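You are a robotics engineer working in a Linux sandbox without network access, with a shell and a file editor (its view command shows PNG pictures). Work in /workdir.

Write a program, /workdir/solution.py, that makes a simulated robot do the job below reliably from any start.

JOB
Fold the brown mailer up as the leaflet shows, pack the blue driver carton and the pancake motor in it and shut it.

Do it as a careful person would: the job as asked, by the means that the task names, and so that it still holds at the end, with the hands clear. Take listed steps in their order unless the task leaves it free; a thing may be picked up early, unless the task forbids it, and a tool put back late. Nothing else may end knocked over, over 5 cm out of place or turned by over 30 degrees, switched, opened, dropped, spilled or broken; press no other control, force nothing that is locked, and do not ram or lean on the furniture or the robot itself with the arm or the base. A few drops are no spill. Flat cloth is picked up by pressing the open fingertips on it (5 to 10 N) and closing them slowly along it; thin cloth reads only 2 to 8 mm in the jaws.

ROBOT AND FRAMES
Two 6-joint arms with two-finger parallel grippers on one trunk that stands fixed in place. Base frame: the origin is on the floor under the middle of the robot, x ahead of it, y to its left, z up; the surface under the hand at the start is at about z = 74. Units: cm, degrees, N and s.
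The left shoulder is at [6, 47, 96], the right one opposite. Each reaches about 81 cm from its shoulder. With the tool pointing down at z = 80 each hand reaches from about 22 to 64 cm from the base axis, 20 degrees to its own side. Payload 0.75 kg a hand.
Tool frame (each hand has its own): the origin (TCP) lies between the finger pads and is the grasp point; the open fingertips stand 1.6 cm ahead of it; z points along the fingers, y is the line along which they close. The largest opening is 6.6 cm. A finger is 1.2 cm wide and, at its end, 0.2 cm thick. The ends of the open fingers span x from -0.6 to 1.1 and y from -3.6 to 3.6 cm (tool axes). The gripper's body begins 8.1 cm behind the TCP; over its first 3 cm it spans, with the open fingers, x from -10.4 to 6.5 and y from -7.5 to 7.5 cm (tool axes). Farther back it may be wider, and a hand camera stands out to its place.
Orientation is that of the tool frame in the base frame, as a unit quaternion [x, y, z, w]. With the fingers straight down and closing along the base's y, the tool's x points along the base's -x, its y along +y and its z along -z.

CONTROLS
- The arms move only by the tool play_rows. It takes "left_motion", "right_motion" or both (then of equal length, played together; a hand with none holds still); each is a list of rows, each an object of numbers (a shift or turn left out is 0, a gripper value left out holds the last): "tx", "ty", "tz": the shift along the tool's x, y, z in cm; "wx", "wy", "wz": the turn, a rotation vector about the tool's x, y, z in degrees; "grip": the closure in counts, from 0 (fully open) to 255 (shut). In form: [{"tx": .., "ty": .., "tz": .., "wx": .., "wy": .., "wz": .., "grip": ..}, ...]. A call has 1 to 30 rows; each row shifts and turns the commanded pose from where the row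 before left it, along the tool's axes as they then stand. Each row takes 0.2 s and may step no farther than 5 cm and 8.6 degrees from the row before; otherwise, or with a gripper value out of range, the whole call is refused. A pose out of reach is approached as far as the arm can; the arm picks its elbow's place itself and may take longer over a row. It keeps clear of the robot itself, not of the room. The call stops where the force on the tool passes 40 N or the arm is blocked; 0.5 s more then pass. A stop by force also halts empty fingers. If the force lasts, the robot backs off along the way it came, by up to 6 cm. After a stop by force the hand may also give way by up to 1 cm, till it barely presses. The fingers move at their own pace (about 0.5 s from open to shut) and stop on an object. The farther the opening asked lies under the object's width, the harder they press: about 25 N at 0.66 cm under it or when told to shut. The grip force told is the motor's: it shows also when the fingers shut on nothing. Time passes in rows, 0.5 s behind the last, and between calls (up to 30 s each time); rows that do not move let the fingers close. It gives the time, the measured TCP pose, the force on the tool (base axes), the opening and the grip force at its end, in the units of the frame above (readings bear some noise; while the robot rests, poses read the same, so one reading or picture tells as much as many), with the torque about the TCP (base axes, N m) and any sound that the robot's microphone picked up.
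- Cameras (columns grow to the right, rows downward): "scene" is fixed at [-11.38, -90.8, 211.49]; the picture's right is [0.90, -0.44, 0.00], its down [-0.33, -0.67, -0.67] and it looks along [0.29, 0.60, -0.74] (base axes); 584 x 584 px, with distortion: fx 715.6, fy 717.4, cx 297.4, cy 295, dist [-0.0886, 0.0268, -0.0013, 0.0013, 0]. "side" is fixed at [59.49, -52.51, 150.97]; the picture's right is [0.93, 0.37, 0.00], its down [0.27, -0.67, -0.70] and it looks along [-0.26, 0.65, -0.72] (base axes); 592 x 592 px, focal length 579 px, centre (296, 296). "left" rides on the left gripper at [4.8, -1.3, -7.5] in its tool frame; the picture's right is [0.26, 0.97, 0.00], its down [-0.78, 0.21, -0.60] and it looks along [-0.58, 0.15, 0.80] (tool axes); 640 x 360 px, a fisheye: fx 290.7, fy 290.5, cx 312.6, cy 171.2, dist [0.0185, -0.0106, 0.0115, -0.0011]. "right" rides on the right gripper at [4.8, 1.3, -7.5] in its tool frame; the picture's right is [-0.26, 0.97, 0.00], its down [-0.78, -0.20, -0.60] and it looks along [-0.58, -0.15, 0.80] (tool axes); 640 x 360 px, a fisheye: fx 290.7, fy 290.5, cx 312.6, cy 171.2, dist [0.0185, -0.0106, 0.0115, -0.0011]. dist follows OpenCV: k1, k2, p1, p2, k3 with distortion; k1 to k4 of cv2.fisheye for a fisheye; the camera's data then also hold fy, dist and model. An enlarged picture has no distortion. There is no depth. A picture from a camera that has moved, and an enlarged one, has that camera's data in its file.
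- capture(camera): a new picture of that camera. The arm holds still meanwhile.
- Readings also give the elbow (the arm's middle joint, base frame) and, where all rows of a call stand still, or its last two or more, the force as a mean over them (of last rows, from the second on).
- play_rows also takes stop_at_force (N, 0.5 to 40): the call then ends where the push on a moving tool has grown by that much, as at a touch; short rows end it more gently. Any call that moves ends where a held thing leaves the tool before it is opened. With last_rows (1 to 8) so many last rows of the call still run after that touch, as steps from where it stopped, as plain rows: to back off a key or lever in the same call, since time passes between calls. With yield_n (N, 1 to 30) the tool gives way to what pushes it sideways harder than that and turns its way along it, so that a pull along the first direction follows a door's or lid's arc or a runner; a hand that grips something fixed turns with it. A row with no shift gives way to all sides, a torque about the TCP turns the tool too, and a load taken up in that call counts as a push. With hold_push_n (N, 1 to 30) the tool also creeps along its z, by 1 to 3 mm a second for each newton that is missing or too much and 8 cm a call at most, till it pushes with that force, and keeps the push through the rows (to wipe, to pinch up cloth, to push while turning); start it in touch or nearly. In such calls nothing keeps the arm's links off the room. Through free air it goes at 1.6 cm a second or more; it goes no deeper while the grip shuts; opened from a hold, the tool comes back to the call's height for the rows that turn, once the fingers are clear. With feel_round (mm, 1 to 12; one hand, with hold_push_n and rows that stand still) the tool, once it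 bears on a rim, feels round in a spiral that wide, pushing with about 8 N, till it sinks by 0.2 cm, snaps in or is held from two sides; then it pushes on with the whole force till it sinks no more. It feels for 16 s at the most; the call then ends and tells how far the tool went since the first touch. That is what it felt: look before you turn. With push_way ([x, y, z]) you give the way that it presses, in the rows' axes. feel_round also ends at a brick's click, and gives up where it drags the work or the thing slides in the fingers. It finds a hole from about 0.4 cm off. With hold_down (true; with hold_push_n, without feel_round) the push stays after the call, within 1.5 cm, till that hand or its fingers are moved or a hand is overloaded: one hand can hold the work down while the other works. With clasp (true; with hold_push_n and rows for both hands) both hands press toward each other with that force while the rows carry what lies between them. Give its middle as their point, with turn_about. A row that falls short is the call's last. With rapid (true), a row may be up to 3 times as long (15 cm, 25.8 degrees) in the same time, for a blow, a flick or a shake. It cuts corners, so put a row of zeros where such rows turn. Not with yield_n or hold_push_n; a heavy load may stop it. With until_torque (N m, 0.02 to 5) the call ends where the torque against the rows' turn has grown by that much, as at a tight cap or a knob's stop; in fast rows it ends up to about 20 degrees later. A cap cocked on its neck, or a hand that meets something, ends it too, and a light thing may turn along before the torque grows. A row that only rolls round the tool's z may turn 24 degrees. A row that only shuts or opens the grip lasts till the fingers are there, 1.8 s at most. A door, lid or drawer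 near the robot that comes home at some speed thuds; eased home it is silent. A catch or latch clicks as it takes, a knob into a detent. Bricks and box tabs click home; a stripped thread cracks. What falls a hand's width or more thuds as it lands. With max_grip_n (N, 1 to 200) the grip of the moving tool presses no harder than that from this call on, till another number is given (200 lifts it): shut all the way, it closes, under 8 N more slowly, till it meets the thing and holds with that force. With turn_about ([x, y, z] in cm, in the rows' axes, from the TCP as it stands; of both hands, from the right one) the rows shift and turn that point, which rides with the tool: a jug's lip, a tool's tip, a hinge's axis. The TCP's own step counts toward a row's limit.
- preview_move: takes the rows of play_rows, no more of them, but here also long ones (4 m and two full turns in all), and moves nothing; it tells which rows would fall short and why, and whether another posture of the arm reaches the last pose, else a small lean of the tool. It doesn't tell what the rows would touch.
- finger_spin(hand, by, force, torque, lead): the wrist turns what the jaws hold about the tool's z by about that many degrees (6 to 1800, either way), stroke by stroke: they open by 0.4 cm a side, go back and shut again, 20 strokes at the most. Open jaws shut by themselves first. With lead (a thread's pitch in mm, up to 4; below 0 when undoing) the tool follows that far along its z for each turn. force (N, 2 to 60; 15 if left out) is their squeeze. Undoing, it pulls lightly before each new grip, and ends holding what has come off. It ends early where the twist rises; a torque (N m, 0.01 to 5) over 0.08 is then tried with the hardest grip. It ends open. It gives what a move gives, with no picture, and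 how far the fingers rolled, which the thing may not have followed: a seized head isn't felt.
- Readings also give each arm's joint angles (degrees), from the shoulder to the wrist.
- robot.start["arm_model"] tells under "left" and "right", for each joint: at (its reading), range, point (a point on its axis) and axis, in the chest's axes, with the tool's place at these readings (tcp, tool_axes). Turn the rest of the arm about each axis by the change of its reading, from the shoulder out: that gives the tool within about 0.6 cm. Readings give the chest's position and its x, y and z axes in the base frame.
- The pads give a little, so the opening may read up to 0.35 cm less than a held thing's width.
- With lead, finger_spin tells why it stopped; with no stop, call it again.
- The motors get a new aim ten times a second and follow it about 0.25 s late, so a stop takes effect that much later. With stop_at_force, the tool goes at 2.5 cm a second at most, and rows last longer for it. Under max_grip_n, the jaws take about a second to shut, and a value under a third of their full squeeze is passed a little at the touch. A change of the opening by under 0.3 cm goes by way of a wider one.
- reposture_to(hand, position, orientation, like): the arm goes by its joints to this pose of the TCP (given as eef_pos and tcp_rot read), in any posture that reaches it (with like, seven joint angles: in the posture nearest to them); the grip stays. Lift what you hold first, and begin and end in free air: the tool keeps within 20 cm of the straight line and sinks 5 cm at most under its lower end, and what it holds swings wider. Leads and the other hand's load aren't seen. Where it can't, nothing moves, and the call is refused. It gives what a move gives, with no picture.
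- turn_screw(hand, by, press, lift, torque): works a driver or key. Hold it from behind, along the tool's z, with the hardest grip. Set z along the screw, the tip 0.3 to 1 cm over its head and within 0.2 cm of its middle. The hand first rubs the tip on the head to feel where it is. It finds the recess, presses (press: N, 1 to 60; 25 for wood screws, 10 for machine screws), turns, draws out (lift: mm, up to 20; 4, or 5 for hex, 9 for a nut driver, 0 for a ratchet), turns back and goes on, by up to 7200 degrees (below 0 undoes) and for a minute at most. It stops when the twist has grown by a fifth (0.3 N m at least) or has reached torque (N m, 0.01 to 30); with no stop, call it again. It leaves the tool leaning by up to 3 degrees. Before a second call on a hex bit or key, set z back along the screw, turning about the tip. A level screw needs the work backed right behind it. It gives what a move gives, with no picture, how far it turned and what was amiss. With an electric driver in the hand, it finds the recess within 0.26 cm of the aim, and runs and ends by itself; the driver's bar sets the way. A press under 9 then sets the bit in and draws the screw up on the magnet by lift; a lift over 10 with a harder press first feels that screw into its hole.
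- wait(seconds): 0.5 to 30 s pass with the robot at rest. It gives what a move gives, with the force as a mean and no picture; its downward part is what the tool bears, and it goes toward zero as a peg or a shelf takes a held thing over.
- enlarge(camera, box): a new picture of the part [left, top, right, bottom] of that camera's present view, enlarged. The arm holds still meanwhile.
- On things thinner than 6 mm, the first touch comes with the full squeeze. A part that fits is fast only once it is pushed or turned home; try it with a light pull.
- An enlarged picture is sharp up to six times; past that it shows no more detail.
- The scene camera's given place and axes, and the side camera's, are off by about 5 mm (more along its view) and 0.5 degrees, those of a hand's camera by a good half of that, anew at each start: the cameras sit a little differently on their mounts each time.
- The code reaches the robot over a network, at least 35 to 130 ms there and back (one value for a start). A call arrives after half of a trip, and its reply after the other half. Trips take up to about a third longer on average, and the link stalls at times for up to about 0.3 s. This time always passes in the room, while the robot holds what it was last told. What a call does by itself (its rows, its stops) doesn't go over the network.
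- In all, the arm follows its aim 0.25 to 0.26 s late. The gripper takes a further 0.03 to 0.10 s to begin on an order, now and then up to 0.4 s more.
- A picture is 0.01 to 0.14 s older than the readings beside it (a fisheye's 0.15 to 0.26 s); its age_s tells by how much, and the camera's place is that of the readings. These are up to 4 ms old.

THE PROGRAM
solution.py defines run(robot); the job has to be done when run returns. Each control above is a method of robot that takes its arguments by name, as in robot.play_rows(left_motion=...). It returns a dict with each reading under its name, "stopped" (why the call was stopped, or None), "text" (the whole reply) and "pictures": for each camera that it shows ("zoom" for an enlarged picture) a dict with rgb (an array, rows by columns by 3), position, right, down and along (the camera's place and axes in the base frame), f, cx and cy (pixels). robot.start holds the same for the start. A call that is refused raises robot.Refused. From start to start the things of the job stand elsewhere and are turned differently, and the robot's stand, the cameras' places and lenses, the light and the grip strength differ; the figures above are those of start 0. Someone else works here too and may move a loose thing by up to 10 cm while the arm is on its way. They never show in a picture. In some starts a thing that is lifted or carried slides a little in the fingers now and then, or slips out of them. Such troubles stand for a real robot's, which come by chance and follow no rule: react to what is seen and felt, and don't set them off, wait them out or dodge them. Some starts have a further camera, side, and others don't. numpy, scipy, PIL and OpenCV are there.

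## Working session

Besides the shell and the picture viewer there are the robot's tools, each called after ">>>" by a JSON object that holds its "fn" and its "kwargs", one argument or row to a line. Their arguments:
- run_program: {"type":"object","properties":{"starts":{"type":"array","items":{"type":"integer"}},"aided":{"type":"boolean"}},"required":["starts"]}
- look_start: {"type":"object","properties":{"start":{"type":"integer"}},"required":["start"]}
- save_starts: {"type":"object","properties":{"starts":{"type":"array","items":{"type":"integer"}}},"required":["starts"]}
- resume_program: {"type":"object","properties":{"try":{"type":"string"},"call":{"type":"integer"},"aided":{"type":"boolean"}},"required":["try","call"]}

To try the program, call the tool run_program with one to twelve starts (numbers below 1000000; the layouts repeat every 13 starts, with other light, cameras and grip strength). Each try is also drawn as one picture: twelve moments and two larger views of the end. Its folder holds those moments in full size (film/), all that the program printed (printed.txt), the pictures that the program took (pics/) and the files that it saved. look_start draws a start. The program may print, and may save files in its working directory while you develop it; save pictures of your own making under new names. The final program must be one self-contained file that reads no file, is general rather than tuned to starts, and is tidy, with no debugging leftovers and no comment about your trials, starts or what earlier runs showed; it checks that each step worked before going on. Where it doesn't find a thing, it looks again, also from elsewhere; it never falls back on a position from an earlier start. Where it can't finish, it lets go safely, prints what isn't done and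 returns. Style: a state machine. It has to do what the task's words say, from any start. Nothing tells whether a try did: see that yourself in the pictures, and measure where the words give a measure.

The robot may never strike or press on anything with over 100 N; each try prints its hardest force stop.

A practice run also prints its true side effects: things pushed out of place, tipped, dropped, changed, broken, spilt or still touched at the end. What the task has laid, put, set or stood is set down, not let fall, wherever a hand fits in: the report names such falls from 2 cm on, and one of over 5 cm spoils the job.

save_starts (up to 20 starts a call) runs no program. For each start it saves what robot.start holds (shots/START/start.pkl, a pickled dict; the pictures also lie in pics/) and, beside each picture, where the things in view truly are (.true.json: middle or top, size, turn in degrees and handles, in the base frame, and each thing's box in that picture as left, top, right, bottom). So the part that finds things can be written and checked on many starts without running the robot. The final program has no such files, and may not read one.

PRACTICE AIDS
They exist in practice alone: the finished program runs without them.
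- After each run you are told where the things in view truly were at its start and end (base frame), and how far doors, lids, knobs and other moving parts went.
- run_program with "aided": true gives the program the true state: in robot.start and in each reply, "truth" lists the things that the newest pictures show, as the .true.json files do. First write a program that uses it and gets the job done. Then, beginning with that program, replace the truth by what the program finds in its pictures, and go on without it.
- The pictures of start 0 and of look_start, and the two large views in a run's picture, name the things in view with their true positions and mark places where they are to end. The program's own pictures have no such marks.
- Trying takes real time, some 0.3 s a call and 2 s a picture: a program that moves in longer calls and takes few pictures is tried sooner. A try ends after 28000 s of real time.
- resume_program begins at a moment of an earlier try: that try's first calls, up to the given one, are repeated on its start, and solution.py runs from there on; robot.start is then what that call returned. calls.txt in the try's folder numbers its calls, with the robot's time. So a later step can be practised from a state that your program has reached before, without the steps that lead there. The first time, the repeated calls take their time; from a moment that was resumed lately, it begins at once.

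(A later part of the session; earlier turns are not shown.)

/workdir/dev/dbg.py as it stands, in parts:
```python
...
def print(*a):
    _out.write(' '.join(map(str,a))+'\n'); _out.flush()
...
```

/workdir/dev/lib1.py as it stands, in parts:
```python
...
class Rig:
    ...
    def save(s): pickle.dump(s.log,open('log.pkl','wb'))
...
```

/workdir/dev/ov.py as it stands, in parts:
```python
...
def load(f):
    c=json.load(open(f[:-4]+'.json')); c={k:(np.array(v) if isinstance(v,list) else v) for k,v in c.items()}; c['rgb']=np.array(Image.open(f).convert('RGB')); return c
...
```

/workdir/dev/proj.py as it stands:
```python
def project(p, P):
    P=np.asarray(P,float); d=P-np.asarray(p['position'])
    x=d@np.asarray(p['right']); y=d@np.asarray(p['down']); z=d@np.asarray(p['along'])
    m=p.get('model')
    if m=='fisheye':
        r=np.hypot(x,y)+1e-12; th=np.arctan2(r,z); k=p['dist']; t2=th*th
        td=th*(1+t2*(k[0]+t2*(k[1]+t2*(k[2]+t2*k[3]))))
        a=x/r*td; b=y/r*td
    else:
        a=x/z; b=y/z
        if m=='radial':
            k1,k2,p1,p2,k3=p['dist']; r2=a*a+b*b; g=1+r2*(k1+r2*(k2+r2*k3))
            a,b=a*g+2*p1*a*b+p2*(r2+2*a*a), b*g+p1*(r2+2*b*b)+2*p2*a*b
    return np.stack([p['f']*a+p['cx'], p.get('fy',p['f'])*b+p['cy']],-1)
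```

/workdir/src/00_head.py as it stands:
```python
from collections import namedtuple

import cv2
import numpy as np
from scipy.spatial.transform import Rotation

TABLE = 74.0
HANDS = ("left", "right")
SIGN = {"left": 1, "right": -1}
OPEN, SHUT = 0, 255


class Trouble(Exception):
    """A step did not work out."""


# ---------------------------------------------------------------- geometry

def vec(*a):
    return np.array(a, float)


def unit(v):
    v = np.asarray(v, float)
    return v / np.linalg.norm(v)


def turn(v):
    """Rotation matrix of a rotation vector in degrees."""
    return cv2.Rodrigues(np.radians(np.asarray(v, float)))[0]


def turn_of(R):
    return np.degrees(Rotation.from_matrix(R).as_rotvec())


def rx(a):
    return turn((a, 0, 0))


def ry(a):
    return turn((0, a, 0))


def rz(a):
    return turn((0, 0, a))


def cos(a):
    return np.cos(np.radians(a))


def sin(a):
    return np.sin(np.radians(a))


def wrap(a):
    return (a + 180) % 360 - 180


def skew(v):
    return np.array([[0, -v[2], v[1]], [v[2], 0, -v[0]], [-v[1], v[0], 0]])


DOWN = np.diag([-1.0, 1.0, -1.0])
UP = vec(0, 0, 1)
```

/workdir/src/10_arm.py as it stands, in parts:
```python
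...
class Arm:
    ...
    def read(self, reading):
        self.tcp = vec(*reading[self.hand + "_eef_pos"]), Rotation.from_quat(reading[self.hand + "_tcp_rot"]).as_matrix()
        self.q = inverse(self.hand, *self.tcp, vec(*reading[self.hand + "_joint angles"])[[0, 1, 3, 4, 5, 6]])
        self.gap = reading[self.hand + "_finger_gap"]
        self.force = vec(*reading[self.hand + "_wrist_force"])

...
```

View /workdir/pics/a.png

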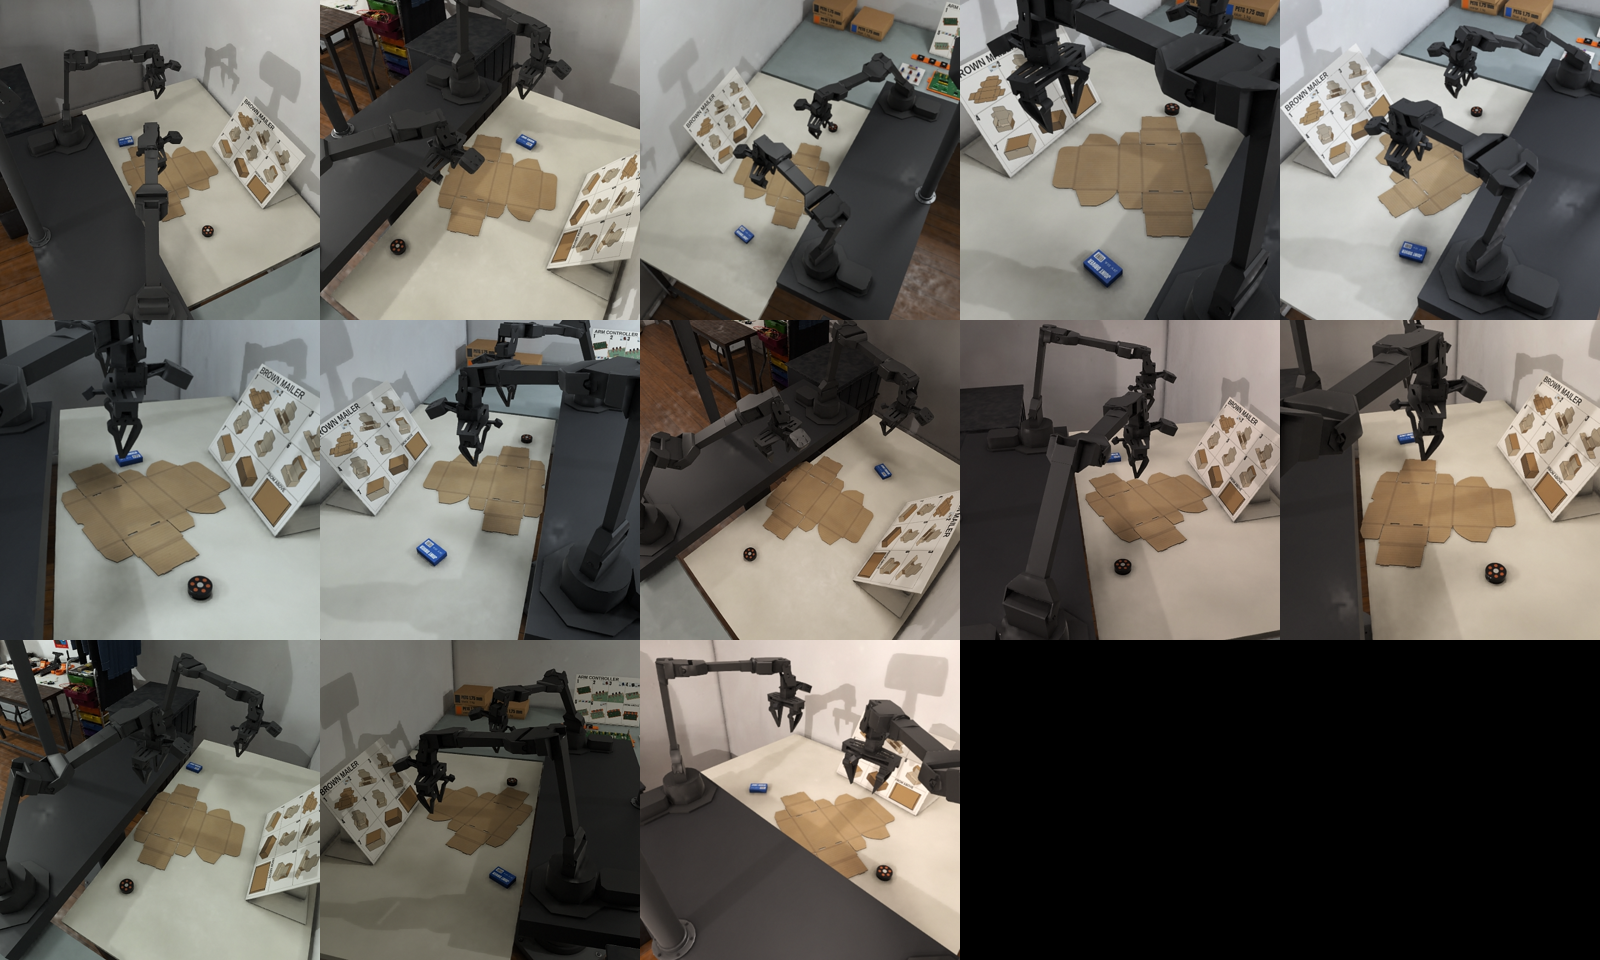

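```bash
cd /workdir && python3 - <<'EOF'
import pickle,numpy as np
from PIL import Image
W=Image.new('RGB',(4*400,4*225))
for i in range(13):
    s=pickle.load(open(f'shots/{i}/start.pkl','rb'))
    p=s['pictures']['right' if i%3 else 'left']
    im=Image.fromarray(p['rgb']); im.thumbnail((400,400)); W.paste(im,(i%4*400,i//4*225))
W.save('pics/a.png')
o=pickle.load(open('runs/005_start7/cal.pkl','rb'))
ps=[x['pic'] for x in o if 'pic' in x]
W=Image.new('RGB',(1280,720+360))
for i,k in enumerate((1,4,6,7)): W.paste(Image.fromarray(ps[k]['rgb']),(i%2*640,i//2*360))
W.paste(Image.fromarray(ps[1]['rgb'][40:160,200:413]).resize((640,360),Image.BICUBIC),(0,720))
W.paste(Image.open('runs/086_start7/pics/399_left.png'),(640,720))
W.save('pics/b.png')
EOF
```

```text
Traceback (most recent call last):
  File "<stdin>", line 14, in <module>
FileNotFoundError: [Errno 2] No such file or directory: 'runs/086_start7/pics/399_left.png'
```

View /workdir/pics/a.png

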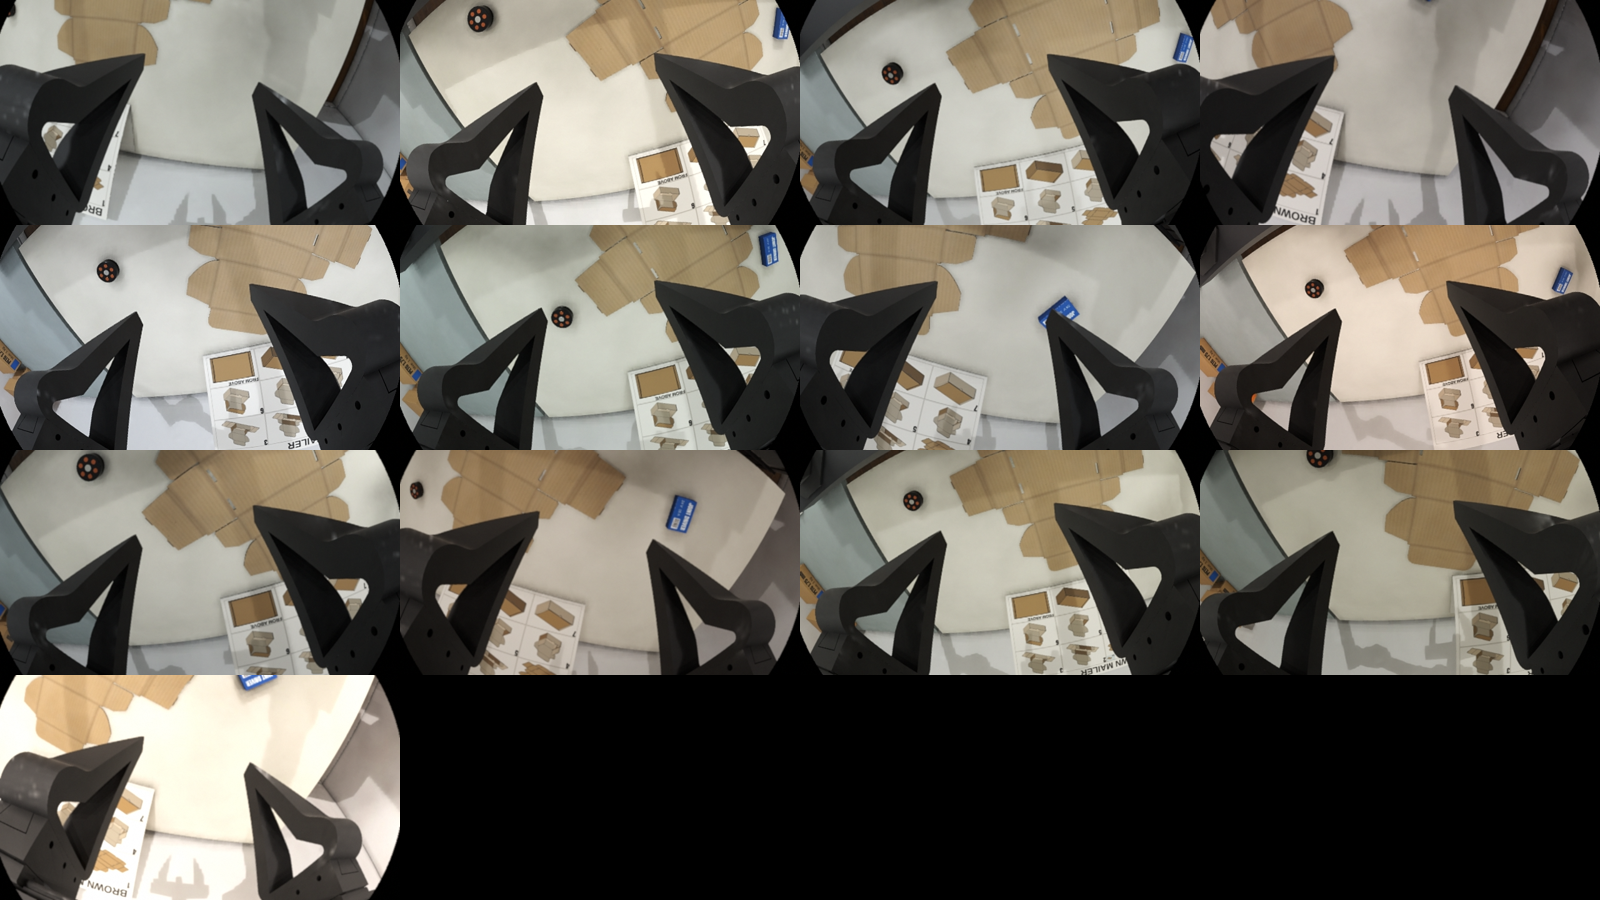

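View /workdir/pics/b.png

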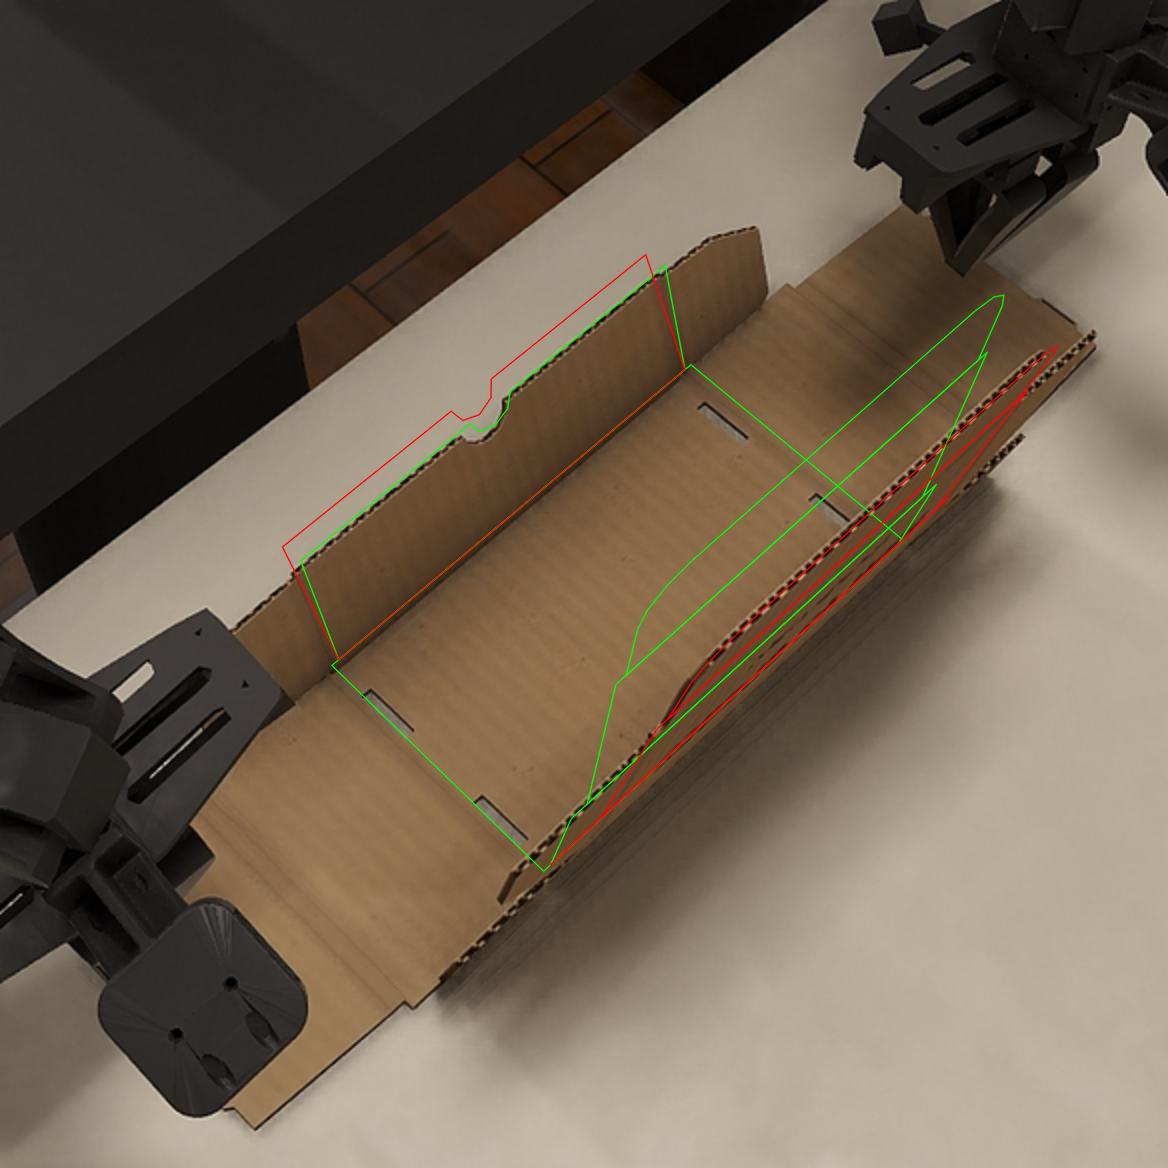

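```bash
cd /workdir && python3 - <<'EOF'
import pickle,numpy as np,glob
from PIL import Image
o=pickle.load(open('runs/005_start7/cal.pkl','rb'))
ps=[x['pic'] for x in o if 'pic' in x]
W=Image.new('RGB',(1280,720+360))
for i,k in enumerate((1,4,6,7)): W.paste(Image.fromarray(ps[k]['rgb']),(i%2*640,i//2*360))
W.paste(Image.fromarray(ps[1]['rgb'][40:160,200:413]).resize((640,360),Image.BICUBIC),(0,720))
im=np.array(Image.open(glob.glob('runs/086_start7/pics/*_left.png')[-1]).convert('RGB'))
W.paste(Image.fromarray(im[0:120,200:413]).resize((640,360),Image.BICUBIC),(640,720))
W.save('pics/b.png')
for i in range(13):
    s=pickle.load(open(f'shots/{i}/start.pkl','rb'))
    print(i,[ (round(s['pictures'][h]['cx'],1),round(s['pictures'][h]['cy'],1),round(s['pictures'][h]['f'],1)) for h in ('left','right')])
EOF
```

```text
0 [(312.6, 171.2, 290.7), (312.6, 171.2, 290.7)]
1 [(312.6, 171.2, 290.7), (312.6, 171.2, 290.7)]
2 [(312.6, 171.2, 290.7), (312.6, 171.2, 290.7)]
3 [(312.6, 171.2, 290.7), (312.6, 171.2, 290.7)]
4 [(312.6, 171.2, 290.7), (312.6, 171.2, 290.7)]
5 [(312.6, 171.2, 290.7), (312.6, 171.2, 290.7)]
6 [(312.6, 171.2, 290.7), (312.6, 171.2, 290.7)]
7 [(312.6, 171.2, 290.7), (312.6, 171.2, 290.7)]
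8 [(312.6, 171.2, 290.7), (312.6, 171.2, 290.7)]
9 [(312.6, 171.2, 290.7), (312.6, 171.2, 290.7)]
10 [(312.6, 171.2, 290.7), (312.6, 171.2, 290.7)]
11 [(312.6, 171.2, 290.7), (312.6, 171.2, 290.7)]
12 [(312.6, 171.2, 290.7), (312.6, 171.2, 290.7)]
```

View /workdir/pics/b.png

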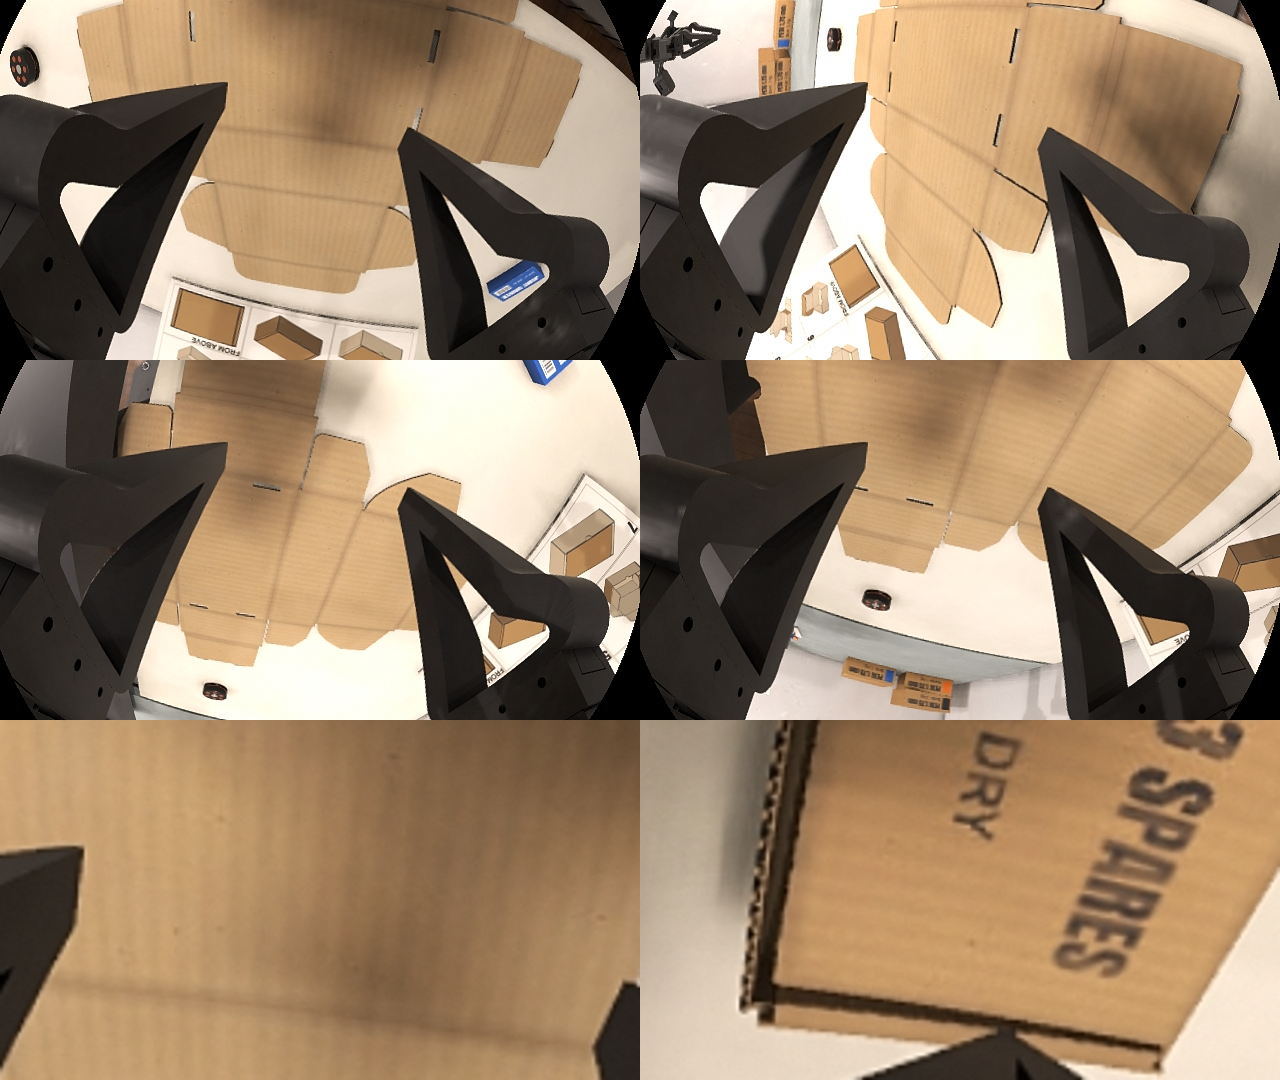

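```bash
cd /workdir && cat > dev/c1.py <<'EOF'
import pickle,json
exec(open('/workdir/src/00_head.py').read()+open('/workdir/src/20_mailer.py').read()+open('/workdir/dev/proj.py').read())
from PIL import Image
np.set_printoptions(precision=2,suppress=True,linewidth=200)
tops=[]
for i in range(13):
    s=pickle.load(open(f'/workdir/shots/{i}/start.pkl','rb'))
    for cam in ('scene','right'):
        p=s['pictures'][cam]; X,Y=np.meshgrid(np.arange(21,60,.3),np.arange(-40,45,.3)); P=np.stack([X,Y,X*0+74],-1).reshape(-1,3)
        q=project(p,P); H,W=p['rgb'].shape[:2]; ok=(q[:,0]>2)&(q[:,0]<W-2)&(q[:,1]>2)&(q[:,1]<H-2)
        im=cv2.GaussianBlur(p['rgb'].astype(np.float32),(0,0),1); c=im[q[ok,1].astype(int),q[ok,0].astype(int)]
        ch=(c[:,0]-c[:,2])/(c[:,0]+c[:,2]+20); b=c[:,2]; top=np.percentile(b,90); t=np.median(ch[b>=top])
        card=(ch>t+.12)&(c[:,0]>.35*top); tab=(ch<t+.1)&(b>.5*top)&(ch>-.1); rob=(b<.4*top)&(ch<t+.1)&(ch>-.1)
        print(i,cam,'top',round(top),'t',round(t,2),'table',np.percentile(ch[tab],[2,50,98]),'card',np.percentile(ch[card],[5,50,95]),'cardB',np.percentile(b[card],[5,50,95])/top,'robot',np.percentile(ch[rob],[5,95]) if rob.any() else '',np.percentile(b[rob],[50,95])/top if rob.any() else '')
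    p=s['pictures']['side']; X,Y=np.meshgrid(np.arange(90,10,-.25),np.arange(75,-65,-.25),indexing='ij'); q=project(p,np.stack([X,Y,X*0+74],-1)).astype(np.float32)
    p2=s['pictures']['right']; q2=project(s['pictures']['scene'],np.stack([X,Y,X*0+74],-1)).astype(np.float32)
    a=cv2.remap(p['rgb'],q[...,0],q[...,1],cv2.INTER_LINEAR); b=cv2.remap(s['pictures']['scene']['rgb'],q2[...,0],q2[...,1],cv2.INTER_LINEAR); t=np.maximum(a,b)
    for y in (-50,-40,0,40,50,60): t[:,int((75-y)*4)]=(255,0,0)
    for x in (20,40,60): t[int((90-x)*4)]=(255,0,0)
    tops.append(cv2.resize(t,(400,229),interpolation=cv2.INTER_AREA))
tops+=[tops[0]*0]*3
Image.fromarray(np.vstack([np.hstack(tops[i:i+4]) for i in range(0,16,4)])).save('/workdir/pics/a.png')
EOF
python3 dev/c1.py
```

```text
0 scene top 164 t 0.05 table [0.05 0.05 0.09] card [0.19 0.23 0.24] cardB [0.41 0.48 0.54] robot [0.   0.08] [0.3  0.39]
0 right top 205 t 0.03 table [0.03 0.03 0.06] card [0.18 0.2  0.22] cardB [0.46 0.53 0.61] robot [-0.01  0.05] [0.18 0.29]
1 scene top 178 t 0.05 table [0.05 0.06 0.1 ] card [0.21 0.24 0.25] cardB [0.39 0.49 0.54] robot [0.01 0.12] [0.25 0.31]
1 right top 211 t 0.04 table [0.04 0.05 0.07] card [0.2  0.21 0.23] cardB [0.45 0.55 0.57] robot [0.   0.07] [0.19 0.32]
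2 scene top 176 t 0.03 table [-0.01  0.03  0.08] card [0.17 0.21 0.22] cardB [0.38 0.5  0.56] robot [-0.01  0.09] [0.18 0.37]
2 right top 197 t 0.02 table [0.02 0.02 0.06] card [0.16 0.18 0.21] cardB [0.44 0.57 0.63] robot [-0.    0.06] [0.16 0.24]
3 scene top 172 t 0.02 table [0.02 0.02 0.07] card [0.18 0.2  0.21] cardB [0.38 0.49 0.54] robot [-0.02  0.01] [0.14 0.26]
3 right top 200 t 0.04 table [0.04 0.04 0.07] card [0.18 0.21 0.22] cardB [0.43 0.53 0.6 ] robot [0.01 0.06] [0.18 0.28]
4 scene top 208 t 0.01 table [0.   0.01 0.03] card [0.14 0.17 0.18] cardB [0.45 0.53 0.6 ] robot [-0.04  0.04] [0.25 0.37]
4 right top 219 t 0.01 table [0.01 0.01 0.04] card [0.14 0.16 0.17] cardB [0.5  0.58 0.61] robot [-0.02  0.03] [0.2  0.28]
5 scene top 191 t -0.01 table [-0.01 -0.    0.02] card [0.16 0.18 0.19] cardB [0.27 0.46 0.53] robot [-0.05  0.07] [0.14 0.38]
5 right top 193 t 0.02 table [0.02 0.02 0.05] card [0.17 0.19 0.21] cardB [0.41 0.52 0.58] robot [-0.01  0.05] [0.19 0.26]
6 scene top 183 t 0.0 table [-0.    0.01  0.05] card [0.16 0.18 0.19] cardB [0.37 0.5  0.58] robot [-0.05  0.03] [0.16 0.33]
6 right top 201 t 0.02 table [0.02 0.02 0.05] card [0.17 0.19 0.21] cardB [0.38 0.54 0.62] robot [-0.02  0.04] [0.19 0.28]
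7 scene top 169 t 0.07 table [0.07 0.09 0.12] card [0.24 0.27 0.28] cardB [0.35 0.46 0.51] robot [-0.05  0.16] [0.28 0.39]
7 right top 201 t 0.07 table [0.07 0.08 0.1 ] card [0.23 0.26 0.28] cardB [0.4  0.51 0.56] robot [0.07 0.12] [0.15 0.24]
8 scene top 154 t 0.09 table [0.08 0.09 0.12] card [0.24 0.26 0.27] cardB [0.39 0.5  0.58] robot [0.04 0.13] [0.14 0.34]
8 right top 178 t 0.03 table [0.03 0.03 0.06] card [0.18 0.2  0.21] cardB [0.42 0.55 0.66] robot [-0.01  0.05] [0.16 0.26]
9 scene top 175 t 0.08 table [0.08 0.09 0.12] card [0.25 0.27 0.28] cardB [0.36 0.48 0.56] robot [0.06 0.14] [0.14 0.36]
9 right top 185 t 0.08 table [0.08 0.09 0.12] card [0.23 0.25 0.28] cardB [0.38 0.57 0.62] robot [0.06 0.12] [0.2  0.29]
10 scene top 166 t 0.03 table [0.03 0.03 0.07] card [0.19 0.22 0.23] cardB [0.36 0.44 0.52] robot [-0.07  0.12] [0.19 0.38]
10 right top 183 t 0.04 table [0.04 0.05 0.08] card [0.2  0.23 0.24] cardB [0.41 0.51 0.59] robot [0.03 0.08] [0.18 0.27]
11 scene top 101 t 0.07 table [0.07 0.08 0.11] card [0.23 0.26 0.27] cardB [0.3  0.44 0.51] robot [0.02 0.16] [0.12 0.37]
11 right top 152 t 0.06 table [0.01 0.07 0.1 ] card [0.23 0.25 0.26] cardB [0.45 0.52 0.55] robot [0.02 0.09] [0.19 0.32]
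12 scene top 200 t 0.08 table [0.08 0.09 0.13] card [0.24 0.26 0.28] cardB [0.41 0.52 0.58] robot [0.04 0.12] [0.29 0.33]
12 right top 217 t 0.07 table [0.06 0.07 0.11] card [0.22 0.24 0.26] cardB [0.45 0.58 0.64] robot [0.   0.12] [0.22 0.32]
```

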